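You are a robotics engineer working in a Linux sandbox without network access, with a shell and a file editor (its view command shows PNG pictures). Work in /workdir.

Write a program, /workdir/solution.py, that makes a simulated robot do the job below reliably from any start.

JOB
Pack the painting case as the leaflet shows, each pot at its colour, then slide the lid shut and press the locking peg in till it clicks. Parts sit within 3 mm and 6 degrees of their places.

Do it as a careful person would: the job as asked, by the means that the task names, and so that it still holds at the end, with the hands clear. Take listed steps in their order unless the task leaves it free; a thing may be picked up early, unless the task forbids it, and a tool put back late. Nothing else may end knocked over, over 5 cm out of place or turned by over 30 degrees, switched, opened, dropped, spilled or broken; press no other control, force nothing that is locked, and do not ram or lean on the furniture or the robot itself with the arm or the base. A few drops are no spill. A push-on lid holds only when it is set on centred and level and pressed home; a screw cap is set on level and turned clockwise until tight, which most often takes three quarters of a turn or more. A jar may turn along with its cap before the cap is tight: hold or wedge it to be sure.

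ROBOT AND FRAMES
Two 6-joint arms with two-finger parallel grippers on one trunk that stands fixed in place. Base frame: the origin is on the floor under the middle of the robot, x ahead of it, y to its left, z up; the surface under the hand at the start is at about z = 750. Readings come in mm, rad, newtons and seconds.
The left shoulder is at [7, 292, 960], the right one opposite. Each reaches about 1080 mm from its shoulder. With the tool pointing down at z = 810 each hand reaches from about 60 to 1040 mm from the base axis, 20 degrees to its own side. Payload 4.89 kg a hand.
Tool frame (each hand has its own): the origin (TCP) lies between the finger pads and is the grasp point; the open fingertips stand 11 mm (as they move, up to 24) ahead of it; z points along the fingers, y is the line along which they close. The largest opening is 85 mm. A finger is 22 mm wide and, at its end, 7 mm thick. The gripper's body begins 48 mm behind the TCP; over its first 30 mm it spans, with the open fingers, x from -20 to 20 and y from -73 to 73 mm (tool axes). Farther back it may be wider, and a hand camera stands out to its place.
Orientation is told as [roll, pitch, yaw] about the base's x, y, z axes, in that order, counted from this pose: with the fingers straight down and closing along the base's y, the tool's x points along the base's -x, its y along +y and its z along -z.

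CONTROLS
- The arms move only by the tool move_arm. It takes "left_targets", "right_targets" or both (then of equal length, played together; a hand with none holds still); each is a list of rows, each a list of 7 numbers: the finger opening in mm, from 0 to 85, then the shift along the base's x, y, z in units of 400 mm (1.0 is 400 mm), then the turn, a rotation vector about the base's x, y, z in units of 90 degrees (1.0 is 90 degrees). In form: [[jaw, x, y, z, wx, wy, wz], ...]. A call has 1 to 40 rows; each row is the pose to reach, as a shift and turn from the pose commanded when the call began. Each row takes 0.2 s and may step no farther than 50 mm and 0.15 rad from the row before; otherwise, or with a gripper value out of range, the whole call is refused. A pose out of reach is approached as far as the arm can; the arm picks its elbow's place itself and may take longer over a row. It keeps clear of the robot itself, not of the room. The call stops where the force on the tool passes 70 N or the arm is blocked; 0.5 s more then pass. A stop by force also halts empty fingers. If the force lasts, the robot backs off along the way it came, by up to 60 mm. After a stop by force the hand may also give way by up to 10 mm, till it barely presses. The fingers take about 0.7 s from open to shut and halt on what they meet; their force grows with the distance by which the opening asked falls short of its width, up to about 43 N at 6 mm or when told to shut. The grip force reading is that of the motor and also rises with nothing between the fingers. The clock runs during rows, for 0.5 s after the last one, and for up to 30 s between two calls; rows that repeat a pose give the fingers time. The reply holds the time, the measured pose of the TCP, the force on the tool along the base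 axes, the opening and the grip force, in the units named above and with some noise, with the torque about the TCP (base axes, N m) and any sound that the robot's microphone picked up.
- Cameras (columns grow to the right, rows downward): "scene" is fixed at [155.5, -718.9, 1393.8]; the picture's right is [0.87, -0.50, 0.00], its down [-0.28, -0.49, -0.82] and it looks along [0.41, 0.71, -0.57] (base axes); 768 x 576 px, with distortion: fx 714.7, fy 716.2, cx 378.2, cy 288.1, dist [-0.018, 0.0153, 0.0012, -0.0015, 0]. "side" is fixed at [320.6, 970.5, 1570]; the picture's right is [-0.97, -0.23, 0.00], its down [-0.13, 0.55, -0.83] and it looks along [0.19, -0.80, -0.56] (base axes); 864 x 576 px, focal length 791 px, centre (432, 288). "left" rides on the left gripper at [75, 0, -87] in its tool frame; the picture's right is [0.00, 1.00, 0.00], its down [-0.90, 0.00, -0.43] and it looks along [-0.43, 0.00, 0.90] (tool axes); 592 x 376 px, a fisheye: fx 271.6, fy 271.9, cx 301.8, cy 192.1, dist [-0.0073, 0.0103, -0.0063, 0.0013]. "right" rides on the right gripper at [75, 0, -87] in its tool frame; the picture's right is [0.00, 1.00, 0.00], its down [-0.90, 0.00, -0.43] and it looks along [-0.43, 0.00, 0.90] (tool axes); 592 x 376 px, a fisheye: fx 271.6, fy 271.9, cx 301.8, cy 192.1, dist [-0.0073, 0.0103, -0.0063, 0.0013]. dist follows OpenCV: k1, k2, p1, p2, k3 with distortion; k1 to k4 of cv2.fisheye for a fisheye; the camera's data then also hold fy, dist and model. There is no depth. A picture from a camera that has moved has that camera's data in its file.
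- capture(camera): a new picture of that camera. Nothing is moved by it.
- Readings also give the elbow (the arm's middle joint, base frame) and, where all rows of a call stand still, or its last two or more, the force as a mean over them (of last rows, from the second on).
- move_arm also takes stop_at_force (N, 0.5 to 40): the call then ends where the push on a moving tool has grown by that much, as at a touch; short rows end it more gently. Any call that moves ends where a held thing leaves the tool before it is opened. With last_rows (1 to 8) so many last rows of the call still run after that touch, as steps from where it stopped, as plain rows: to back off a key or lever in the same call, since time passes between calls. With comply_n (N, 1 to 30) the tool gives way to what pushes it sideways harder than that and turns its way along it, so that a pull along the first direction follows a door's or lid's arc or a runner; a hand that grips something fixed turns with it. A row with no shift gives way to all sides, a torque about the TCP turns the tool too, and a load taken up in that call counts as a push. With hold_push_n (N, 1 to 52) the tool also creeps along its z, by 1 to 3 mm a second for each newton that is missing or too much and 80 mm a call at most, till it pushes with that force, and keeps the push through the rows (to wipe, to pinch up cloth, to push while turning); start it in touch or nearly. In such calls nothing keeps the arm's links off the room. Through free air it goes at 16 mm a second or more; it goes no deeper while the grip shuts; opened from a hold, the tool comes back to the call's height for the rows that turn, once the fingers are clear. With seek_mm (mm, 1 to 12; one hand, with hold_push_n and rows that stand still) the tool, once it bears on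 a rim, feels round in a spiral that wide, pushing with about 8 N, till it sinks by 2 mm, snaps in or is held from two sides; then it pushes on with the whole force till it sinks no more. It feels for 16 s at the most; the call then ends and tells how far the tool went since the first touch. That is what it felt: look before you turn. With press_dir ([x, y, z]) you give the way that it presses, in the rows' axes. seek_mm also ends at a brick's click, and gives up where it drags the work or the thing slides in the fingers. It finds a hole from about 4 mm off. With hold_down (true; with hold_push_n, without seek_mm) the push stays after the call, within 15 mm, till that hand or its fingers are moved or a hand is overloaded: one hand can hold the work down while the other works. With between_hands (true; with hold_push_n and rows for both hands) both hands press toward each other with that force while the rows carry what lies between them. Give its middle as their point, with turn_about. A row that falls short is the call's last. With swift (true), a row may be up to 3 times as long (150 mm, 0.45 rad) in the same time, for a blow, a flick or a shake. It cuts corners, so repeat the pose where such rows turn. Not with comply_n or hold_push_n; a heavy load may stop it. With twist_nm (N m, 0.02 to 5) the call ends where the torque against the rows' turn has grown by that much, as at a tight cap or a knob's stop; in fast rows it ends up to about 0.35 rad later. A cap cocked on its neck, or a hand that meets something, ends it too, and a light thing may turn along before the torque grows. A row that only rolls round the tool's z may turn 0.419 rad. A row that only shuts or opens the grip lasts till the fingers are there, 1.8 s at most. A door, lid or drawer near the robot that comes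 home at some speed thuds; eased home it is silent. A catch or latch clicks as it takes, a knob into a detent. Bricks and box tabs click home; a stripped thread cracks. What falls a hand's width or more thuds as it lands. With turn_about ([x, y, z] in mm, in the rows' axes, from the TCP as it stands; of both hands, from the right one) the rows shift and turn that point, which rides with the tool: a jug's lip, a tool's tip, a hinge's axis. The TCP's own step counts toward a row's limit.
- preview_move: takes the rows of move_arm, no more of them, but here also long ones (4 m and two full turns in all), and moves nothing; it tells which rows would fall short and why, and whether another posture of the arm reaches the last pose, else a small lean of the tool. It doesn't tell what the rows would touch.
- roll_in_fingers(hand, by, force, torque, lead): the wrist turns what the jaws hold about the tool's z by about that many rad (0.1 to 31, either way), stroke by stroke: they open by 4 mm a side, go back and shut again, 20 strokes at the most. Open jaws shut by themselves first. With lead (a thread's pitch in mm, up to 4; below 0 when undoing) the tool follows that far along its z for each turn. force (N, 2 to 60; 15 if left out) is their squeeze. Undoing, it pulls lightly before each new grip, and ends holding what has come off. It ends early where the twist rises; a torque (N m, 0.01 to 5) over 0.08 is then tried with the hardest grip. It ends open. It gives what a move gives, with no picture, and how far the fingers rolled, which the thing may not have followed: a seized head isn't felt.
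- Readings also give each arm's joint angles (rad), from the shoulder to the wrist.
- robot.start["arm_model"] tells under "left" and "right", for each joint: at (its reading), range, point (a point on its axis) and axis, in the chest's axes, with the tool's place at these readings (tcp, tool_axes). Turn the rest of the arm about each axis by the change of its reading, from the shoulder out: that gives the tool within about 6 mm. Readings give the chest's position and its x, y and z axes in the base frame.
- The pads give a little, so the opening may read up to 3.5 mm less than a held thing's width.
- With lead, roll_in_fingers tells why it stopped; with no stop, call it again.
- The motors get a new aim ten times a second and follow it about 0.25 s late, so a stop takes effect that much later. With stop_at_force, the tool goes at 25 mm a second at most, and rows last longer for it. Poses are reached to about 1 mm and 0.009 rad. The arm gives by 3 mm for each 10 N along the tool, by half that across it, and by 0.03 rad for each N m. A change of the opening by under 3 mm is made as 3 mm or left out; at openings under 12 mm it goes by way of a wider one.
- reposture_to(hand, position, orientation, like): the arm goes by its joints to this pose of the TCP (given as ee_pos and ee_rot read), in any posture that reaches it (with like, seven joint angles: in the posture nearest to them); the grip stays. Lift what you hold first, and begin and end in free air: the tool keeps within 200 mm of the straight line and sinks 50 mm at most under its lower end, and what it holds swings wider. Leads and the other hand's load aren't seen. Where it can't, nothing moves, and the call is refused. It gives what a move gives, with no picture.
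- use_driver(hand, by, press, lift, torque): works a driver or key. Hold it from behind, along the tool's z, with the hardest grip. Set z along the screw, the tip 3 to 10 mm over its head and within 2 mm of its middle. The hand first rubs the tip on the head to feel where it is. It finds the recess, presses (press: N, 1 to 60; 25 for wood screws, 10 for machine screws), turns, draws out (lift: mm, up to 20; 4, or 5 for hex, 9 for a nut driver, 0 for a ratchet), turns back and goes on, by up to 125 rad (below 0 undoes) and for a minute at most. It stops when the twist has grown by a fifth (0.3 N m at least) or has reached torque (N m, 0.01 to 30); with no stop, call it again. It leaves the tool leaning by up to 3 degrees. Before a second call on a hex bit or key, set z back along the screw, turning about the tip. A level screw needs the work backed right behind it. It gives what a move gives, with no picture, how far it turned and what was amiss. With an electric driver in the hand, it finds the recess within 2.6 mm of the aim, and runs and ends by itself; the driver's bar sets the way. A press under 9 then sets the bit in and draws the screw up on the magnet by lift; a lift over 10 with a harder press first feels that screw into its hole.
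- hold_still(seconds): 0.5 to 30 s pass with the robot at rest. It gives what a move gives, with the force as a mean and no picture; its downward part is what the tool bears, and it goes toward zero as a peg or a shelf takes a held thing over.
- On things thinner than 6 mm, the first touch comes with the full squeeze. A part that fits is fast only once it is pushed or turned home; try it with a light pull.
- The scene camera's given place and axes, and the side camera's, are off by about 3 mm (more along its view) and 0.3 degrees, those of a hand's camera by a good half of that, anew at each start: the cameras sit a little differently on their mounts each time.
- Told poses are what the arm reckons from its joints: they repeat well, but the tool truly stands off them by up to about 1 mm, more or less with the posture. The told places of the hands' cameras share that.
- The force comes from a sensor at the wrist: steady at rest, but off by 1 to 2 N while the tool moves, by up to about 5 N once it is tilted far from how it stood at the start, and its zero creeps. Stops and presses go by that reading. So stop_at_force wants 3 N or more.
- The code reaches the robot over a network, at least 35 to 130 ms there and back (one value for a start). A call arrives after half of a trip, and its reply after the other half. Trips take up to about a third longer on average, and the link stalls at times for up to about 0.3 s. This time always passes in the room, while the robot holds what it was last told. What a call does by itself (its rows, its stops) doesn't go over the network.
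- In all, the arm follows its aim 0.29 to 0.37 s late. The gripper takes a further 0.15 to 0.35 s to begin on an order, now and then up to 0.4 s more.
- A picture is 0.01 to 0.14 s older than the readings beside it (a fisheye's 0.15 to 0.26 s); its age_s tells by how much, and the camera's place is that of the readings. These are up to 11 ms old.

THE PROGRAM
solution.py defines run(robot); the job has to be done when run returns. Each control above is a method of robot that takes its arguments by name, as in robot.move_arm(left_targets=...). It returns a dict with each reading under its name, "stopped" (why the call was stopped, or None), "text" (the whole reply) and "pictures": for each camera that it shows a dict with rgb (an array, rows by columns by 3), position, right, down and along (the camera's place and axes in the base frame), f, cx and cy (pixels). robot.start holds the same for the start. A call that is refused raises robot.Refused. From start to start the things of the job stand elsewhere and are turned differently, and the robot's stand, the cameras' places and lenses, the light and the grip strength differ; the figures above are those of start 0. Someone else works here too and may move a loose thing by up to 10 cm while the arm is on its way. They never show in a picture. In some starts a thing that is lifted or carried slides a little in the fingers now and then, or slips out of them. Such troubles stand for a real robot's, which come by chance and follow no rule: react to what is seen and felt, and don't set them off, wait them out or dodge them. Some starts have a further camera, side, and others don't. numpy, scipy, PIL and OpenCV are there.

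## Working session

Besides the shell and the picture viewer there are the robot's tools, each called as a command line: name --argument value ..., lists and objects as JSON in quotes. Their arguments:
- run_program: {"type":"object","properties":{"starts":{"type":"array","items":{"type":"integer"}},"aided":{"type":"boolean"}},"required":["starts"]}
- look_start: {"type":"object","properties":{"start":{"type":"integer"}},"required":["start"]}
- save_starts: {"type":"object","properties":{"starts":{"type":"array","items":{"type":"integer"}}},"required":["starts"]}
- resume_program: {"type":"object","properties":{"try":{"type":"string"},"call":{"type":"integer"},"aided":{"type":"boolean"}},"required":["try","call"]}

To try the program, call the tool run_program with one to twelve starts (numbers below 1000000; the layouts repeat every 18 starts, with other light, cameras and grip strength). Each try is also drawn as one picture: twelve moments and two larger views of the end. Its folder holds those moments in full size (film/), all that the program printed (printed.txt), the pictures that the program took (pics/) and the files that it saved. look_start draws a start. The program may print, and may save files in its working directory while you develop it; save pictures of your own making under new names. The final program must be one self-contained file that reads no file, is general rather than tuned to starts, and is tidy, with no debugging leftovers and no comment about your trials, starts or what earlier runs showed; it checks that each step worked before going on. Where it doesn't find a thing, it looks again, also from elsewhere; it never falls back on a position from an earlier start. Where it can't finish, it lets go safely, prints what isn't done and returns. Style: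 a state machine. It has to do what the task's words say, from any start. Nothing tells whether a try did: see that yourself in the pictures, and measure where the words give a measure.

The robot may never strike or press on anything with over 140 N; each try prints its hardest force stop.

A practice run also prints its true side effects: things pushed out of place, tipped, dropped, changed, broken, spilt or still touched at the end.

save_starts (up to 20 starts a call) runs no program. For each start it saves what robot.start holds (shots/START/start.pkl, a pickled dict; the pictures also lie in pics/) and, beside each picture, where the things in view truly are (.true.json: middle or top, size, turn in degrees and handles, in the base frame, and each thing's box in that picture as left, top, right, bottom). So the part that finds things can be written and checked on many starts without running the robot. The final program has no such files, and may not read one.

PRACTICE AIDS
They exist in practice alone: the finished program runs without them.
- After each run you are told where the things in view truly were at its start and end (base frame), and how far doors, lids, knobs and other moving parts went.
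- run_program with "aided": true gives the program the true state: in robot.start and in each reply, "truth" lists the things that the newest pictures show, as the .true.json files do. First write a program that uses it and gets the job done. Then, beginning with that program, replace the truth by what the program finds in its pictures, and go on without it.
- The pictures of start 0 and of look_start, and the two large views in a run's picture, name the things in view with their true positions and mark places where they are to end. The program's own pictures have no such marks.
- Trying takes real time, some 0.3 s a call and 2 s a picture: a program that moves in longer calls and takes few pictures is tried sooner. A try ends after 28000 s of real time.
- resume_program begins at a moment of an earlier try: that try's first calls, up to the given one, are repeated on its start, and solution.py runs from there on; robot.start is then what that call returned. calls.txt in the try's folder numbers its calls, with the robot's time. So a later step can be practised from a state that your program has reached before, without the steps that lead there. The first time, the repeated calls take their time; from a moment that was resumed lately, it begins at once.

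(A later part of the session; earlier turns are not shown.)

```bash
cd /workdir && ls && wc -l src/*.py && cat mk.sh && cat src/a_geometry.py src/b_kit.py
```

```text
a.png
aided1.py
aided2.py
b.png
debug_tail.py
dev.py
fit0.py
geo.py
leaf0.png
leaf1.png
leaf2.png
leaf3.png
lib0.py
m0.png
m1.png
m1.py
main.py
mk.sh
mont.py
mounts.pkl
pics
runs
shots
solution.py
src
start0
t1.py
t2.py
t3.py
t4.py
t5.py
t6.py
t7.py
t8.py
tab.py
tab2.py
  155 src/a_geometry.py
   98 src/b_kit.py
  170 src/c_view.py
  144 src/e_case.py
  105 src/f_parts.py
  101 src/g_arm.py
  105 src/h_grips.py
  441 src/i_job.py
 1319 total
#!/bin/bash
# usage: mk.sh [clean | extra.py]
cd /workdir; python3 -c "import dev" || exit 1
if [ "$1" = clean ]; then cp main.py solution.py; else cat main.py debug_tail.py $1 > solution.py; fi
python3 -m pyflakes main.py 2>/dev/null; wc -l main.py
"""Packs the painting case, slides its lid shut and presses the locking peg in.

Lengths are in mm, angles in degrees, forces in N; poses are 4 x 4 matrices in the base frame.
"""
import functools
import itertools
from dataclasses import dataclass

import cv2
import numpy as np
from scipy.spatial import ConvexHull
from scipy.spatial.transform import Rotation

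# ---------------------------------------------------------------------------------------------
# Geometry
# ---------------------------------------------------------------------------------------------

X, Y, Z = np.eye(3)


def turn(axis, degrees):
    return Rotation.from_rotvec(np.radians(degrees) * np.asarray(axis, float)).as_matrix()


def pose(position=(0, 0, 0), rotation=np.eye(3)):
    result = np.eye(4)
    result[:3, :3], result[:3, 3] = rotation, position
    return result


def inverse(frame):
    return pose(-frame[:3, :3].T @ frame[:3, 3], frame[:3, :3].T)


def carry(frame, points):
    return np.asarray(points, float) @ frame[:3, :3].T + frame[:3, 3]


def shifted(frame, shift):
    return pose(frame[:3, 3] + shift, frame[:3, :3])


def nudged(frame, step):
    """The frame shifted by step[:3] and turned about its own origin by step[3:]."""
    return pose(frame[:3, 3] + step[:3], turn(step[3:], 1) @ frame[:3, :3])


def difference(frame, origin):
    """The step that nudges origin onto frame."""
    rotation = Rotation.from_matrix(frame[:3, :3] @ origin[:3, :3].T)
    return np.r_[frame[:3, 3] - origin[:3, 3], np.degrees(rotation.as_rotvec())]


def norm(vectors):
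    return np.linalg.norm(vectors, axis=-1)


def unit(vectors):
    return vectors / np.maximum(norm(vectors), 1e-9)[..., None]


def angle_between(a, b):
    return np.degrees(np.arctan2(norm(np.cross(a, b)), np.dot(a, b)))


def shortest_turn(start, goal):
    axis = np.cross(start, goal)
    if norm(axis) < 1e-6:
        axis = np.cross(start, X if abs(start[0]) < 0.9 else Y)
    return turn(unit(axis), angle_between(start, goal))


def heading(vector):
    return np.degrees(np.arctan2(vector[1], vector[0]))


def circle(radius, z, count=28, centre=(0, 0)):
    angles = np.linspace(0, 2 * np.pi, count, endpoint=False)
    return np.c_[centre[0] + radius * np.cos(angles), centre[1] + radius * np.sin(angles),
                 np.full(count, z)]


def box(xs, ys, zs):
    return np.array(list(itertools.product(xs, ys, zs)), float)


def prism(corners, zs):
    return np.array([(x, y, z) for x, y in corners for z in zs], float)


def lathe(*rings):
    """A convex body of revolution from (radius, z) pairs."""
    return np.vstack([circle(radius, z) for radius, z in rings])


def mirrored(*pieces, axis=0):
    flip = np.where(np.arange(3) == axis, -1, 1)
    return [*pieces, *(piece * flip for piece in pieces)]


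def along_line(start, end, spacing):
    count = max(1, round(norm(np.subtract(end, start)) / spacing))
    return start + np.outer((np.arange(count) + 0.5) / count, np.subtract(end, start))


class Solid:
    """A union of convex pieces, each given by its corner points."""

    def __init__(self, pieces, spacing=2.0):
        self.pieces = pieces
        self.corners = np.vstack(pieces)
        planes, samples = [], []
        for piece in pieces:
            hull = ConvexHull(piece)
            planes.append(np.unique(hull.equations.round(5), axis=0))
            for face, neighbours in enumerate(hull.neighbors):
                for corner, other in enumerate(neighbours):
                    first, second = hull.equations[[face, other], :3]
                    if other > face and first @ second < 0.9999:
                        start, end = piece[np.delete(hull.simplices[face], corner)]
                        samples += [(point, unit(end - start), first, second)
                                    for point in along_line(start, end, spacing)]
        most = max(map(len, planes))
        self.planes = np.array([np.resize(piece, (most, 4)) for piece in planes], np.float32)
        self.edges, self.tangents, self.first, self.second = np.swapaxes(samples, 0, 1)

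    def distance(self, frame, points):
        """Rough distance of points from the surface; below zero inside."""
        local = carry(inverse(frame), points).astype(np.float32)
        heights = np.einsum('kmi,ni->nkm', self.planes[..., :3], local) + self.planes[..., 3]
        return heights.max(2).min(1)

    def blocks(self, frame, eye, points):
        """Which of the sight lines from eye to points pass through the solid."""
        start = carry(inverse(frame), eye).astype(np.float32)
        lines = carry(inverse(frame), points).astype(np.float32) - start
        height = self.planes[..., :3] @ start + self.planes[..., 3]
        rate = (lines @ self.planes[..., :3].reshape(-1, 3).T).reshape(-1, *height.shape) + 1e-9
        crossing = -height / rate
        entry = np.where(rate < 0, crossing, 0).max(2)
        leave = np.where(rate > 0, crossing, 1).min(2)
        return (np.maximum(entry, 0) < np.minimum(leave, 1)).any(1)

    def outline(self, frame, eye):
        """Points of the outline as seen from eye and the outward directions, in own axes."""
        own_eye = carry(inverse(frame), eye)
        sight = self.edges - own_eye
        rim = (sight * self.first).sum(1) * (sight * self.second).sum(1) < 0
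        points, sight = self.edges[rim], sight[rim]
        outward = unit(np.cross(self.tangents[rim], sight))
        outward *= np.sign((outward * (self.first + self.second)[rim]).sum(1))[:, None]
        free = ~self.blocks(np.eye(4), own_eye, points + 0.5 * outward + sight + 0.5 * outward)
        return points[free], outward[free]


# ---------------------------------------------------------------------------------------------
# The kit. Case axes: x across, y from the low front wall to the pots, z up from the underside.
# ---------------------------------------------------------------------------------------------

CASE_HEIGHT = 48
FRONT_WALL_HEIGHT = 39
TABLE_HEIGHT, BOARD_THICKNESS = 750, 9
PEG_HOLE = np.array([0, -117, FRONT_WALL_HEIGHT])
WELLS = [(-24, 96), (24, 96), (-24, 62), (24, 62)]
RING_HEIGHT, RING_RADIUS = 13.2, 16.35
RIB_SLOTS = (-68, -2)
POT_COLOURS = ('red', 'green', 'blue', 'yellow')

CASE = Solid([
    box((-66, 66), (-124, 124), (0, 5)),
    box((-66, 66), (-124, -110), (0, FRONT_WALL_HEIGHT)),
    box((-66, 66), (118, 124), (0, CASE_HEIGHT)),
    box((-60, 60), (42, 118), (0, 13)),
    *mirrored(box((60, 66), (-124, 124), (0, FRONT_WALL_HEIGHT)),
              box((63, 66), (-124, 124), (0, 44)),
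              prism([(66, -92), (63, -92), (60, -82), (60, 124), (66, 124)], (44, CASE_HEIGHT)),
              *(box((54, 60), (slot + side * 3.3, slot + side * 7.3), (0, 30))
                for slot in RIB_SLOTS for side in (-1, 1)))], spacing=6)
RING = Solid([lathe((RING_RADIUS + 1, RING_HEIGHT - 20.5), (RING_RADIUS + 1, RING_HEIGHT - 20))], 9)


@dataclass
class Kind:
    """A kind of part. Own axes: z up, or along a round part; the origin in its middle."""
    name: str
    body: Solid                 # what has the part's colour
    rests: list                 # (rotation, height of the origin) for each way it may rest
    round: bool = False
    long_axis: np.ndarray = None
    plain: Solid = None         # pieces of another colour that stick out of the body
    marks: Solid = None         # pieces of another colour that are seen against the body

    def __post_init__(self):
        self.whole = Solid([piece for solid in (self.body, self.plain, self.marks) if solid
                            for piece in solid.pieces], spacing=4)
        self.length = np.ptp(self.whole.corners, axis=0).max()


LYING, UPSIDE_DOWN = turn(Y, 90), turn(X, 180)
RIB = Kind('rib', Solid([
    box((-59.5, 59.5), (-3, 3), (-13, -4)),
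    box((-23.3, 23.3), (-3, 3), (-13, 3.5)),
    *mirrored(box((46.7, 59.5), (-3, 3), (-13, 13)), box((5.2, 23.3), (-3, 3), (-13, 13)))], 1.5),
    [(np.eye(3), 13), (UPSIDE_DOWN, 13), (turn(X, 90), 3)], long_axis=X)
POT = Kind('pot', Solid([lathe((13, -15.5), (13, 7.5)), lathe((14, 7.5), (14, 15.5))]),
           [(np.eye(3), 15.5), (UPSIDE_DOWN, 15.5), (LYING, 13.5)], round=True,
           plain=Solid([lathe((13.6, 15.5), (13.6, 15.6))]))
CANDLE = Kind('candle', Solid([
    lathe((11, 66), (11, -30), (10.6, -34), (9.1, -40), (5.6, -48), (1.2, -55)),
    lathe((1.2, -55), (1.2, -64.5))]), [(LYING, 15)], round=True, long_axis=Z)
BRUSH = Kind('brush', Solid([lathe((4.5, 69), (4.5, -35))]), [(LYING, 11)], round=True,
             long_axis=Z, plain=Solid([lathe((4.3, -35), (3.1, -57), (0.3, -69))]))
LID = Kind('lid', Solid([prism([(62.5, -121), (62.5, 113), (58.5, 121), (-58.5, 121),
                                (-62.5, 113), (-62.5, -121)], (-2, 2))], spacing=4),
           [(turn(Z, -90), 8)], long_axis=Y,
           marks=Solid([box((-7, 7), (-72.5, -12.5), (2, 18)),
                        lathe((3.75, 2), (3.75, 2.1)) + (0, -114, 0)]))
PEG = Kind('peg', Solid([lathe((7.5, 0), (7.5, 14), (6, 16)), lathe((2, -16), (3, -14), (3, 0))]),
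           [(np.eye(3), 16), (UPSIDE_DOWN, 16), (LYING, 7.5)], round=True,
           plain=Solid([lathe((6, 16), (6, 16.1))]))

# Ranges of hue, saturation and brightness (the board's is 1), once the board is made grey.
TINTS = {'red': ((-14, 14), (0.48, 2), (0.25, 9)),
         'green': ((85, 170), (0.28, 2), (0.2, 9)),
         'blue': ((195, 245), (0.25, 2), (0.2, 9)),
         'yellow': ((36, 66), (0.5, 2), (0.4, 9)),
         'brass': ((6, 66), (0.57, 2), (0.25, 9)),
         'glint': ((45, 190), (-1, 2), (1.4, 9)),
         'purple': ((255, 295), (0.22, 2), (0.2, 9)),
         'pink': ((-62, -2), (0.11, 0.5), (0.5, 9)),
         'brown': ((8, 28.5), (0.24, 2), (0.15, 1.45)),
         'white': ((-999, 999), (-1, 0.17), (1.38, 9))}


def finger_reach(opening):
    """How far the fingertips stand ahead of the TCP."""
    return np.sqrt(57.5 ** 2 - (opening / 2 - 5.7) ** 2) - 33


@functools.lru_cache(maxsize=64)
def hand_solid(opening):
    """The gripper in tool axes."""
    tip, side = finger_reach(opening), opening / 2
    pad = box((-11, 11), (side, side + 7.5), (tip - 38, tip))
    back = np.vstack([box((-8, 8), (side, side + 9), [tip - 4]),
                      box((-8, 8), (side, side + 15), (tip - 20, tip - 45))])
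    links = np.vstack([box((-16, 16), (side + 1, side + 14), [tip - 38]),
                       box((-18, 18), (side, side + 31), [tip - 47]),
                       box((-19, 19), (min(side, 14), 66), [-76])])
    body = [box((-20, 20), (-40, 40), (-80, -62)), lathe((39, -85), (42, -180))]
    return Solid([*mirrored(pad, back, links, axis=1), *body], spacing=5)
```

```bash
cd /workdir && cat src/c_view.py src/e_case.py src/f_parts.py
```

```text
# ---------------------------------------------------------------------------------------------
# Pictures
# ---------------------------------------------------------------------------------------------


class Mount:
    """What is learnt about a hand's camera: its mounting error and its colour cast."""

    def __init__(self):
        self.error = np.zeros(6)
        self.cast = np.ones(3)


class View:
    """One picture of a hand's fisheye camera."""

    def __init__(self, picture, mount, tool, opening):
        self.mount, self.tool, self.hand = mount, tool, hand_solid(opening)
        self.rgb = np.asarray(picture['rgb'], np.float32)
        axes = np.array([picture['right'], picture['down'], picture['along']]).T
        self.told = pose(picture['position'], Rotation.from_matrix(axes).as_matrix())
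        self.focus = np.array([picture['f'], picture['fy']])
        self.centre = np.array([picture['cx'], picture['cy']])
        self.distortion = np.r_[picture['dist'][::-1], 1]
        self.size = np.array(self.rgb.shape[1::-1])
        self.tints = {}
        balanced = cv2.GaussianBlur(self.rgb, (0, 0), 0.8) / mount.cast.astype(np.float32)
        hue, saturation, value = cv2.split(cv2.cvtColor(balanced, cv2.COLOR_RGB2HSV))
        grey = ((saturation < 0.1) & (value > 70) & (value < 200))[:int(self.centre[1])]
        level = np.median(value[:len(grey)][grey]) if grey.sum() > 2000 else 125
        self.colour = (hue, saturation, value / min(level, 170))

    @property
    def frame(self):
        return self.told @ nudged(np.eye(4), self.mount.error)

    @property
    def eye(self):
        return self.frame[:3, 3]

    def project(self, points):
        local = carry(inverse(self.frame), points)
        radius = np.maximum(norm(local[..., :2]), 1e-9)
        angle = np.arctan2(radius, local[..., 2])
        scale = angle * np.polyval(self.distortion, angle ** 2) / radius
        return local[..., :2] * scale[..., None] * self.focus + self.centre

    def rays(self, pixels):
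        offset = (np.asarray(pixels, float) - self.centre) / self.focus
        angle = bent = norm(offset)
        for _ in range(5):
            angle = bent / np.polyval(self.distortion, angle ** 2)
        local = np.concatenate([unit(offset) * np.sin(angle)[..., None],
                                np.cos(angle)[..., None]], -1)
        return local @ self.frame[:3, :3].T

    def on_plane(self, pixels, height):
        rays = self.rays(pixels)
        return self.eye + rays * ((height - self.eye[2]) / np.minimum(rays[..., 2:], -0.05))

    def covers(self, pixels, margin=5):
        """Which pixels lie in the picture and within the lens's circle."""
        inside = ((pixels >= margin) & (pixels < self.size - margin)).all(-1)
        return inside & (norm(pixels - self.centre) < self.focus[0] - margin)

    def sees(self, points, screens=(), margin=5):
        """Which points are in the picture and hidden neither by the hand nor by screens."""
        seen = self.covers(self.project(points), margin)
        for solid, frame in [(self.hand, self.tool), *screens]:
            seen[seen] = ~solid.blocks(frame, self.eye, points[seen])
        return seen

    def mask(self, solid, frame, margin=2):
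        """The pixels that a solid covers."""
        mask = np.zeros(self.rgb.shape[:2], np.uint8)
        for piece in solid.pieces:
            corners = carry(frame, piece)
            between = (corners[:8, None] + corners[None, -8:]).reshape(-1, 3) / 2
            hull = cv2.convexHull(np.rint(self.project(np.vstack([corners, between])))
                                  .astype(np.int32))
            cv2.fillConvexPoly(mask, hull, 1)
        return cv2.dilate(mask, np.ones((2 * margin + 1,) * 2)) > 0

    def tint(self, name):
        """How well each pixel matches a colour, from 0 to 1."""
        if name not in self.tints:
            hue, saturation, brightness = self.colour
            middle = np.mean(TINTS[name][0])
            channels = ((hue - middle + 180) % 360 - 180 + middle, saturation, brightness)
            share = 1
            for values, (low, high), soft in zip(channels, TINTS[name], (5, 0.1, 0.25)):
                share = share * np.clip(np.minimum(values - low, high - values) / soft + 0.5, 0, 1)
            if name == 'brass':
                rimmed = cv2.blur((share > 0.5).astype(np.float32), (25, 25)) > 0.03
                share = np.maximum(share, rimmed * np.maximum(*map(self.tint, ('glint', 'white'))))
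                share = cv2.morphologyEx(share, cv2.MORPH_CLOSE, np.ones((4, 4)))
            self.tints[name] = share.astype(np.float32)
        return self.tints[name]

    def normals(self, points, tangents, outward):
        """Pixel positions of edge points, and the edge's outward normals in the picture."""
        pixels = self.project(points)
        along = unit(self.project(points + 0.1 * tangents) - pixels)
        normals = along[:, ::-1] * (1, -1)
        side = ((self.project(points + 0.1 * outward) - pixels) * normals).sum(1)
        return pixels, normals * np.sign(side)[:, None]


def sample(image, pixels):
    pixels = np.asarray(pixels, np.float32)
    grid = pixels.reshape(len(pixels), -1, 2)
    values = cv2.remap(image, grid, None, cv2.INTER_LINEAR, borderMode=cv2.BORDER_REPLICATE)
    return values.reshape(pixels.shape[:-1] + image.shape[2:])


def profiles(image, pixels, normals, reach):
    """The image along the normals, at half-pixel steps out to reach on both sides."""
    steps = np.arange(-2 * reach, 2 * reach + 1) / 2
    return sample(image, pixels[:, None] + steps[:, None] * normals[:, None])


def falls(lines, width):
    """How much each profile falls at every step, smoothed over about width pixels."""
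    steps = np.arange(-4 * width, 4 * width + 1)
    kernel = -steps * np.exp(-0.5 * (steps / (1.4 * width)) ** 2)
    kernel = (2 * kernel / np.abs(kernel).sum()).astype(np.float32)
    return cv2.filter2D(lines.astype(np.float32), -1, kernel[None],
                        borderType=cv2.BORDER_REPLICATE)


def strongest(response, reach):
    """Offset in pixels and height of each row's peak within reach of its middle."""
    middle, span = response.shape[1] // 2, int(2 * reach)
    steps = np.arange(-span, span + 1)
    index = (response[:, middle + steps] * (1 - 0.4 * (steps / span) ** 2)).argmax(1)
    rows, column = np.arange(len(response)), middle + steps[index]
    for _ in range(2):
        column = np.clip(column + np.sign(response[rows, column + 1] - response[rows, column - 1])
                         .astype(int) * (np.maximum(response[rows, column + 1],
                                                    response[rows, column - 1])
                                         > response[rows, column]), 1, 2 * middle - 1)
    before, peak, after = (response[rows, column + step] for step in (-1, 0, 1))
    fraction = np.clip(0.5 * (before - after) / np.minimum(before - 2 * peak + after, -1e-6), -1, 1)
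    return (column + fraction - middle) / 2, peak


def solve(residuals, start, spread, scale):
    """One robust Gauss-Newton descent of residuals(x) -> (errors, weights), x drawn to zero."""
    x = np.array(start, float)
    errors, weights = residuals(x)
    slopes = np.column_stack([(residuals(x + 0.02 * step)[0] - errors) / 0.02
                              for step in np.eye(len(x))])
    step = np.zeros(len(x))
    for tolerance in (4 * scale, 2 * scale, scale, scale, scale):
        trust = weights / (1 + ((errors + slopes @ step) / tolerance) ** 2) ** 2
        stiffness = slopes.T @ (trust[:, None] * slopes) + np.diag(1 / np.square(spread))
        step = -np.linalg.solve(stiffness, slopes.T @ (trust * errors) + x / np.square(spread))
    return x + step


def blobs(shares):
    """The pixels of each patch of colour, largest first."""
    mask = cv2.morphologyEx((shares > 0.5).astype(np.uint8), cv2.MORPH_OPEN, np.ones((2, 2)))
    mask = cv2.morphologyEx(mask, cv2.MORPH_CLOSE, np.ones((5, 5)))
    _, labels, stats, _ = cv2.connectedComponentsWithStats(mask)
    for index in 1 + np.argsort(-stats[1:, cv2.CC_STAT_AREA]):
        if stats[index, cv2.CC_STAT_AREA] >= 30:
            yield np.argwhere(labels == index)[:, ::-1]


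# ---------------------------------------------------------------------------------------------
# Finding the case
# ---------------------------------------------------------------------------------------------


def case_edges():
    """Rims, peg hole and rings: points, tangents, outward directions, kinds of contrast."""
    top, wall = CASE_HEIGHT, FRONT_WALL_HEIGHT
    lines = [((-63, -124, wall), (63, -124, wall), -Y, 'outer'),
             ((-58, -110, wall), (58, -110, wall), Y, 'inner'),
             ((-64, 124, top), (64, 124, top), Y, 'outer'),
             ((-58, 118, top), (58, 118, top), -Y, 'inner'),
             ((-58, 42, 13), (58, 42, 13), -Y, 'inner')]
    for side in (-1, 1):
        lines += [((66 * side, -90, top), (66 * side, 122, top), side * X, 'outer'),
                  ((66 * side, -123, 44), (66 * side, -98, 44), side * X, 'outer')]
    rows = [(point, unit(np.subtract(end, start)), outward, kind)
            for start, end, outward, kind in lines for point in along_line(start, end, 3)]
    for spoke in circle(1, 0, 32):
        tangent = np.cross(Z, spoke)
        rows.append((PEG_HOLE + 3.35 * spoke, tangent, -spoke, 'hole'))
        rows += [((*well, RING_HEIGHT) + RING_RADIUS * spoke, tangent, -spoke, 'ring')
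                 for well in WELLS]
    return [np.array(column) for column in zip(*rows)]


CASE_EDGES = case_edges()


def case_contrast(view, case, screens, reach):
    """The case's visible edge points, and how the picture darkens across each of them."""
    points, tangents, outward, kinds = CASE_EDGES
    placed, rotation = carry(case, points), case[:3, :3]
    tangents, outward = tangents @ rotation.T, outward @ rotation.T
    seen = (kinds != 'inner') | ((outward * unit(view.eye - placed)).sum(1) > 0.1)
    for side in (-1.5, 1.5):
        seen[seen] = view.sees((placed + side * outward + Z)[seen], [(CASE, case), *screens])
    if not seen.any():
        return points[:0], np.zeros((0, 2)), np.zeros((0, 2)), np.zeros((0, 4 * reach + 1))
    pixels, normals = view.normals(placed[seen], tangents[seen], outward[seen])
    colours = profiles(view.rgb / view.mount.cast.astype(np.float32), pixels, normals, reach) + 8
    lines = np.where((kinds[seen] == 'ring')[:, None], colours.min(2), colours[..., 1])
    return points[seen], pixels, normals, falls(lines, 1) / cv2.dilate(lines, np.ones((1, 11)))


def search_case(view, case, screens, span):
    """The best of a grid of shifts and turns of the case, as a step for nudged."""
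    points, pixels, normals, response = case_contrast(view, case, screens, 4 * span)
    if not len(points):
        return np.zeros(6)
    free = np.eye(6)[[0, 1, 2, 5]]
    slopes = np.array([((view.project(carry(nudged(case, step), points)) - pixels)
                        * normals).sum(1) for step in free])
    shifts = np.linspace(-span, span, 4 * span + 1)
    grid = np.array(list(itertools.product(shifts, shifts, [0], shifts[::4] * 0.3)))
    columns = np.clip(np.rint(2 * grid @ slopes).astype(int) + 8 * span, 0, 16 * span)
    scores = np.clip(response, -0.15, 0.25)[np.arange(len(points)), columns].sum(1)
    return grid[scores.argmax()] @ free


def case_matches(view, case, screens, reach):
    points, pixels, normals, response = case_contrast(view, case, screens, reach + 4)
    offsets, heights = strongest(response, reach)
    return points, pixels + offsets[:, None] * normals, normals, np.clip(heights / 0.2, 0, 1)


def match_errors(view, frame, matches):
    points, found, normals, weights = matches
    return ((view.project(carry(frame, points)) - found) * normals).sum(1), weights


def support(errors, weights):
    """The share of the expected edge that is there."""
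    return np.mean((np.abs(errors) < 1.3) & (weights > 0.3)) if len(errors) > 20 else 0.0


def fit_case(view, guess, screens=(), span=6):
    """The case's pose near a guess, at the guess's height, and its support."""
    spread = (20, 20, 0.3, 0.01, 0.01, 5)
    step = search_case(view, guess, screens, span)
    for reach in (3, 2, 2):
        matches = case_matches(view, nudged(guess, step), screens, reach)
        step = solve(lambda x: match_errors(view, nudged(guess, x), matches), step, spread, 0.7)
    case = nudged(guess, step)
    return case, support(*match_errors(view, case, matches))


def calibrate(views, guess, screens=()):
    """Fits the case and the camera's mounting error to views from several sides."""
    mount = views[0].mount
    spread = (20, 20, 6, 0.01, 0.01, 5, 6, 6, 6, 0.7, 0.7, 0.7)

    def errors(x, matches):
        mount.error = x[6:]
        return np.hstack([match_errors(view, nudged(guess, x[:6]), own)
                          for view, own in zip(views, matches)])

    x = np.r_[np.zeros(6), mount.error]
    cases = [fit_case(view, guess, screens, 8)[0] for view in views]
    for reach in (3, 3, 2, 2):
        matches = [case_matches(view, case, screens, reach) for view, case in zip(views, cases)]
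        for _ in range(2):
            x = solve(lambda x: errors(x, matches), x, spread, reach - 1.3)
        mount.error, cases = x[6:], [nudged(guess, x[:6])] * len(views)
    return cases[0], support(*errors(x, matches))


def spot_case(view):
    """Looks for the four coloured wells. Gives the case's pose, or None."""
    base = TABLE_HEIGHT + BOARD_THICKNESS
    spots = []
    for colour in POT_COLOURS:
        for pixels in itertools.islice(blobs(view.tint(colour)), 5):
            points = view.on_plane(pixels, base + RING_HEIGHT - 4)[:, :2]
            if 15 < np.ptp(points, axis=0).max() < 45:
                spots.append(points.mean(0))
    best, wells = (None, 0.6), np.c_[WELLS, np.zeros(4)]
    for first, second in itertools.permutations(spots, 2):
        if abs(norm(second - first) - norm(wells[1] - wells[0])) < 6:
            rotation = turn(Z, heading(second - first))
            case = pose((*first, base) - rotation @ wells[0], rotation)
            gaps = norm(carry(case, wells)[:, None, :2] - np.array(spots)).min(1)
            if (gaps < 8).all():
                best = max(best, fit_case(view, case, span=8), key=lambda result: result[1])
    return best[0]


def board_cast(view, case):
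    """The colour of the grey board around the case."""
    grid = box(np.arange(-150, 111, 5), np.arange(-250, 251, 5), [0])
    points = carry(case, grid)
    colours = sample(view.rgb, view.project(points[view.sees(points, [(CASE, case)])]))
    grey = colours[(np.ptp(colours, axis=1) < 0.2 * colours.max(1)) & (colours.max(1) > 70)
                   & (colours.max(1) < 210)]
    return np.median(grey / grey.mean(1, keepdims=True), axis=0) if len(grey) > 50 else np.ones(3)


def well_colours(view, case):
    """The colour of each well, in the order of WELLS."""
    floors = [view.project(carry(case, circle(5, RING_HEIGHT - 6, 12, well))) for well in WELLS]
    return max(itertools.permutations(POT_COLOURS), key=lambda colours: sum(
        sample(view.tint(colour), floor).mean() for colour, floor in zip(colours, floors)))


# ---------------------------------------------------------------------------------------------
# Finding the parts
# ---------------------------------------------------------------------------------------------


def part_outline(kind, frame, eye):
    """Outline points and outward directions in own axes, and on which side the colour lies."""
    own_eye, rows = carry(inverse(frame), eye), []
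    for solid, side in ((kind.body, 1), (kind.plain, 0), (kind.marks, -1)):
        if solid:
            points, outward = solid.outline(frame, eye)
            probes = points + 0.5 * outward + 0.7 * unit(own_eye - points)
            shown = ~kind.whole.blocks(np.eye(4), own_eye, probes)
            rows.append((points[shown], outward[shown], np.full(shown.sum(), side)))
    return [np.concatenate(column) for column in zip(*rows)]


def outline_matches(view, kind, tint, frame, screens, reach, fine):
    """Where the picture shows the outline: by the part's colour, or finely by any contrast."""
    points, outward, sides = part_outline(kind, frame, view.eye)
    placed, outward = carry(frame, points), outward @ frame[:3, :3].T
    sight = unit(placed - view.eye)
    seen = view.sees(placed + 1.2 * outward - 2 * sight, screens)
    seen[seen] = view.sees((placed - outward - 2 * sight)[seen], screens)
    if not seen.any():
        return points[:0], np.zeros((0, 2)), np.zeros((0, 2)), np.zeros(0)
    points, placed, outward, sides = points[seen], placed[seen], outward[seen], sides[seen]
    pixels, normals = view.normals(placed, np.cross(outward, sight[seen]), outward)
    if fine:
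        colours = profiles(view.rgb, pixels, normals, reach + 3)
        middle = colours.shape[1] // 2
        contrast = colours[:, middle - 6:middle - 1].mean(1) - colours[:, middle + 2:middle + 7].mean(1)
        offsets, heights = strongest(falls((colours * unit(contrast)[:, None]).sum(2), 1), reach)
        weights = np.clip(heights / 25 - 0.15, 0, 1)
    else:
        shares = profiles(view.tint(tint), pixels, normals, reach + 5) * sides[:, None]
        offsets, heights = strongest(falls(shares, 2), reach)
        weights = np.clip(heights / 0.5, 0, 1)
    return points, pixels + offsets[:, None] * normals, normals, weights


def colour_fill(view, kind, tint, frame, screens):
    """How much of the part's colour the picture shows just inside the outline."""
    points, outward, sides = part_outline(kind, frame, view.eye)
    probes = carry(frame, (points - 2 * outward)[sides > 0])
    probes = probes[view.sees(probes + 3 * unit(view.eye - probes), screens)]
    return sample(view.tint(tint), view.project(probes)).mean() if len(probes) > 5 else 0.0


def fit_part(views, kind, tint, guess, spread, screens=(), reaches=(8, 4), axes=np.eye(3)):
    """The part's pose near a guess and how well it fits, from 0 to 1.

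    spread tells how far the pose may stray along and about the given axes.
    """
    def placed(x):
        return nudged(guess, np.r_[axes @ x[:3], axes @ x[3:]])

    def errors(x):
        return np.hstack([match_errors(view, placed(x), own) for view, own in zip(views, matches)])

    x = np.zeros(6)
    for reach, fine in [(reach, False) for reach in reaches] + [(2, True)] * 2:
        matches = [outline_matches(view, kind, tint, placed(x), screens, reach, fine)
                   for view in views]
        x = solve(errors, x, 1.5 * np.array(spread), 0.7 if fine else reach / 3)
    misses, weights = errors(x)
    if len(misses) < 12:
        return placed(x), 0.0
    edge = np.mean(np.minimum(2 * weights, 1) / (1 + (misses / 0.9) ** 2))
    fill = min(colour_fill(view, kind, tint, placed(x), screens)
               for view, own in zip(views, matches) if len(own[0]) >= 6)
    return placed(x), edge * min(1.0, fill / 0.45)


def guesses(view, kind, shares, pixels, floor):
    """Resting poses that could explain a patch of colour, each with its merit."""
    for rotation, height in kind.rests:
        spots = view.on_plane(pixels[::1 + len(pixels) // 1500], floor + height)
        centre = spots.mean(0)
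        along = np.r_[np.linalg.eigh(np.cov(spots[:, :2].T))[1][:, 1], 0]
        if kind.long_axis is not None:
            yaws, span = heading(along) + np.array([0, 180]), 48
        else:
            yaws, span = np.arange(0, 360, 30 if abs(rotation[2, 2]) < 0.5 else 360), 12
        shifts = np.array([a * along + b * np.cross(Z, along) for a, b in
                           itertools.product(np.arange(-span, span + 1, 2), np.arange(-12, 13, 2))])
        for yaw in yaws:
            frame = pose(centre, turn(Z, yaw) @ rotation)
            points, outward, sides = part_outline(kind, frame, view.eye)
            outward = 2.5 * outward * sides[:, None]
            picked = np.flatnonzero(sides)[::1 + len(sides) // 60]
            inner, outer = (sample(shares, view.project(
                carry(frame, (points + side * outward)[picked]) + shifts[:, None])).mean(1)
                for side in (-1, 1))
            best = np.argmax(inner - outer)
            yield (inner - outer)[best], shifted(frame, shifts[best])


def best_fit(views, kind, tint, starts, screens):
    """The best of the fits from several starts. Two views also tell height and tilt."""
    spread = (20, 20, 6, 2, 2, 15) if len(views) == 1 else (20, 20, 20, 10, 10, 15)
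    return max((fit_part(views, kind, tint, start, spread, screens) for start in starts),
               key=lambda result: result[1], default=(None, 0.0))
```

```bash
cd /workdir && cat src/g_arm.py src/h_grips.py
```

```text
# ---------------------------------------------------------------------------------------------
# The arms
# ---------------------------------------------------------------------------------------------

DOWN = np.diag([-1.0, 1.0, -1.0])
WIDE_OPEN = 85
YAW_LIMIT = 125


class Setback(Exception):
    """A step didn't work, and the part has to be looked for again."""


def upright_tool(position, yaw):
    return pose(position, turn(Z, yaw) @ DOWN)


def lean_and_yaw(tool):
    """A tool's orientation as a rotation vector that leans it after a turn about the vertical."""
    lean = shortest_turn(-Z, tool[:3, 2])
    return np.r_[np.degrees(Rotation.from_matrix(lean).as_rotvec()), heading(-lean.T @ tool[:3, 0])]


def path(start, goal, pace, twist):
    """Even steps from one tool pose to another, which never wind the wrist past its stop."""
    first, last = lean_and_yaw(start), lean_and_yaw(goal)
    shift = goal[:3, 3] - start[:3, 3]
    count = max(1, int(np.ceil(max(norm(shift) / pace, norm(last - first) / twist))))
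    for share in np.arange(1, count + 1) / count:
        angles = first + share * (last - first)
        yield pose(start[:3, 3] + share * shift, turn(angles[:3], 1) @ turn(Z, angles[3]) @ DOWN)


class Arm:
    """One arm with its gripper and camera. All arms share the newest readings."""

    def __init__(self, robot, side, readings):
        self.robot, self.side, self.readings = robot, side, readings
        self.sign = 1 if side == 'left' else -1
        self.mount = Mount()
        self.opening = WIDE_OPEN
        self.gripped_width = None

    def read(self, name):
        return np.array(self.readings[f'{self.side}_{name}'], float)

    @property
    def tool(self):
        rotation = Rotation.from_euler('xyz', self.read('ee_rot')).as_matrix()
        return pose(self.read('ee_pos'), rotation @ DOWN)

    @property
    def width(self):
        return float(np.clip(self.read('width'), 0, WIDE_OPEN))

    def move(self, *goals, opening=None, pace=45, twist=8, rest=0, **options):
        """Goes through the goals at pace mm and twist degrees a row. Tells if it was stopped."""
        if opening is not None:
            self.opening = opening
        stops = [self.tool, *(goals or [self.tool])]
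        steps = [step for leg in itertools.pairwise(stops) for step in path(*leg, pace, twist)]
        steps += steps[-1:] * rest
        origin = stops[0]
        while steps:
            offsets = [difference(step, origin) for step in steps[:40]]
            offsets = list(itertools.takewhile(lambda offset: norm(offset[3:]) < 160, offsets))
            rows = [[float(self.opening), *(offset[:3] / 400).tolist(), *(offset[3:] / 90).tolist()]
                    for offset in offsets]
            self.readings.update(self.robot.move_arm(**{f'{self.side}_targets': rows}, **options))
            self.check_grip()
            if self.readings['stopped']:
                return True
            origin, steps = steps[len(rows) - 1], steps[len(rows):]
        return False

    def check_grip(self):
        if self.gripped_width is not None and self.width < self.gripped_width - 3.5:
            self.gripped_width = None
            raise Setback('it slipped out of the fingers')

    def reach(self, *goals, **options):
        """A move through free air that has to arrive."""
        stopped = self.move(*goals, **options)
        miss = difference(goals[-1], self.tool)
        if stopped or norm(miss[:3]) > 8 or norm(miss[3:]) > 4:
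            raise Setback('the hand could not get there')

    def settle(self, goal, point):
        """Brings a point that rides with the tool (in tool axes) finely to its goal."""
        for _ in range(3):
            self.reach(goal, pace=20, twist=4, rest=1)
            if norm(carry(goal, point) - carry(self.tool, point)) < 0.3:
                return

    def view(self, picture):
        return View(picture, self.mount, self.tool, self.width)

    def look(self):
        return self.view(self.robot.capture(camera=self.side)['pictures'][self.side])


# ---------------------------------------------------------------------------------------------
# Where the parts belong and how they are gripped
# ---------------------------------------------------------------------------------------------


@dataclass
class Handling:
    width: float            # between the fingers
    grip: tuple             # the TCP in the part's axes (for a lying part: above and along it)
    spare: float            # by how much the fingers open wider on their way down
    depth: float            # from the first possible touch down to the seat
    inspect: tuple          # from its place to where it is seen against a plain ground
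    search: list            # shifts in the case's axes to try when it doesn't go in


def spiral(radii):
    return [radius * spoke[:2] for radius in radii for spoke in circle(1, 0, 4)[[1, 3, 0, 2]]]


HANDLING = {
    'rib': Handling(6, (0, 0, 19.5), 16, 43, (22, 24), [(x, 0) for x in (.6, -.6, 1.2, -1.2)]),
    'pot': Handling(28, (0, 0, 29.5), 14, 8, (0, -75), spiral((0.8, 1.5))),
    'candle': Handling(22, (0, 19, 8), 14, 17, (0, 12), [(1, 0), (-1, 0)]),
    'brush': Handling(9, (0, 21, 8), 14, 10, (0, 12), [(0.8, 0), (-0.8, 0), (1.6, 0), (-1.6, 0)]),
    'lid': Handling(14, (0, -27, 28.5), 18, 0, (0, 0), []),
    'peg': Handling(15, (0, 0, 28), 14, 16, (0, 0), spiral((0.6, 1.2)))}


@dataclass(eq=False)
class Part:
    name: str
    kind: Kind
    tint: str
    place: np.ndarray       # in the case's axes
    yaws: tuple             # of the hand that may set it in, in the case's axes
    packed: bool = False
    tries: int = 0

    @property
    def handling(self):
        return HANDLING[self.kind.name]


def leaflet_steps(colours):
    """The parts in the leaflet's order, given the colours of the wells."""
    lengthwise = turn(X, -90)
    return [
        *(Part('rib', RIB, 'brown', pose((0, slot, 18)), (0,)) for slot in RIB_SLOTS),
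        *(Part(f'{colour} pot', POT, colour, pose((*well, 20.5)), (90,))
          for colour, well in zip(colours, WELLS)),
        *(Part('candle', CANDLE, 'white', pose((x, -38.8, 25), lengthwise), (90, -90))
          for x in (35, -35)),
        Part('brush', BRUSH, 'purple', pose((0, -36.4, 26), lengthwise), (90, -90)),
        Part('lid', LID, 'pink', pose((0, -3, 41)), (90, -90)),
        Part('peg', PEG, 'brass', pose((0, -117, 43)), (90,))]


def equivalent(kind, frame, other):
    """Of the poses in which the part looks as it does in frame, the one nearest to other."""
    if kind.round:
        return pose(frame[:3, 3], shortest_turn(other[:3, 2], frame[:3, 2]) @ other[:3, :3])
    if kind is RIB and frame[:3, 0] @ other[:3, 0] < 0:
        return frame @ pose(rotation=turn(Z, 180))
    return frame


def deviation(kind, frame, goal):
    """How far a part is from a goal, in mm and in degrees."""
    step = difference(equivalent(kind, frame, goal), goal)
    return norm(step[:3]), norm(step[3:])


def tool_at(position, up, closing):
    across = unit(np.cross(up, closing))
    return pose(position, np.array([across, np.cross(across, up), -up]).T)


def direct_grips(part, frame):
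    """Tool poses that grip the part so that it can be set into the case as it is."""
    kind, grip = part.kind, np.array(part.handling.grip, float)
    if kind.round and kind.long_axis is not None:
        axis = frame[:3, 2]
        up = unit(Z - axis[2] * axis)
        spots = [frame[:3, 3] + grip[1] * up + (grip[2] + slide) * axis for slide in (0, -7, 7)]
        closings = [sign * np.cross(up, axis) for sign in (1, -1)]
    else:
        up, spots = frame[:3, 2], [carry(frame, grip)]
        if kind.round:
            closings = [turn(Z, yaw) @ Y for yaw in range(-120, 121, 10)]
        else:
            closings = [sign * np.cross(up, frame[:3, :3] @ kind.long_axis) for sign in (1, -1)]
    if angle_between(up, Z) > 28:
        return []
    return [tool_at(spot, up, closing) for spot in spots for closing in closings]


def clearance(tool, opening, obstacles):
    """The least gap between the hand on its last stretch down and the obstacles."""
    points = carry(tool, hand_solid(opening).edges)
    points = points[points[:, 2] < points[:, 2].min() + 75]
    gaps = [solid.distance(frame, points).min() for solid, frame in obstacles
            if norm(frame[:2, 3] - tool[:2, 3]) < 220]
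    return min(gaps, default=np.inf)
```

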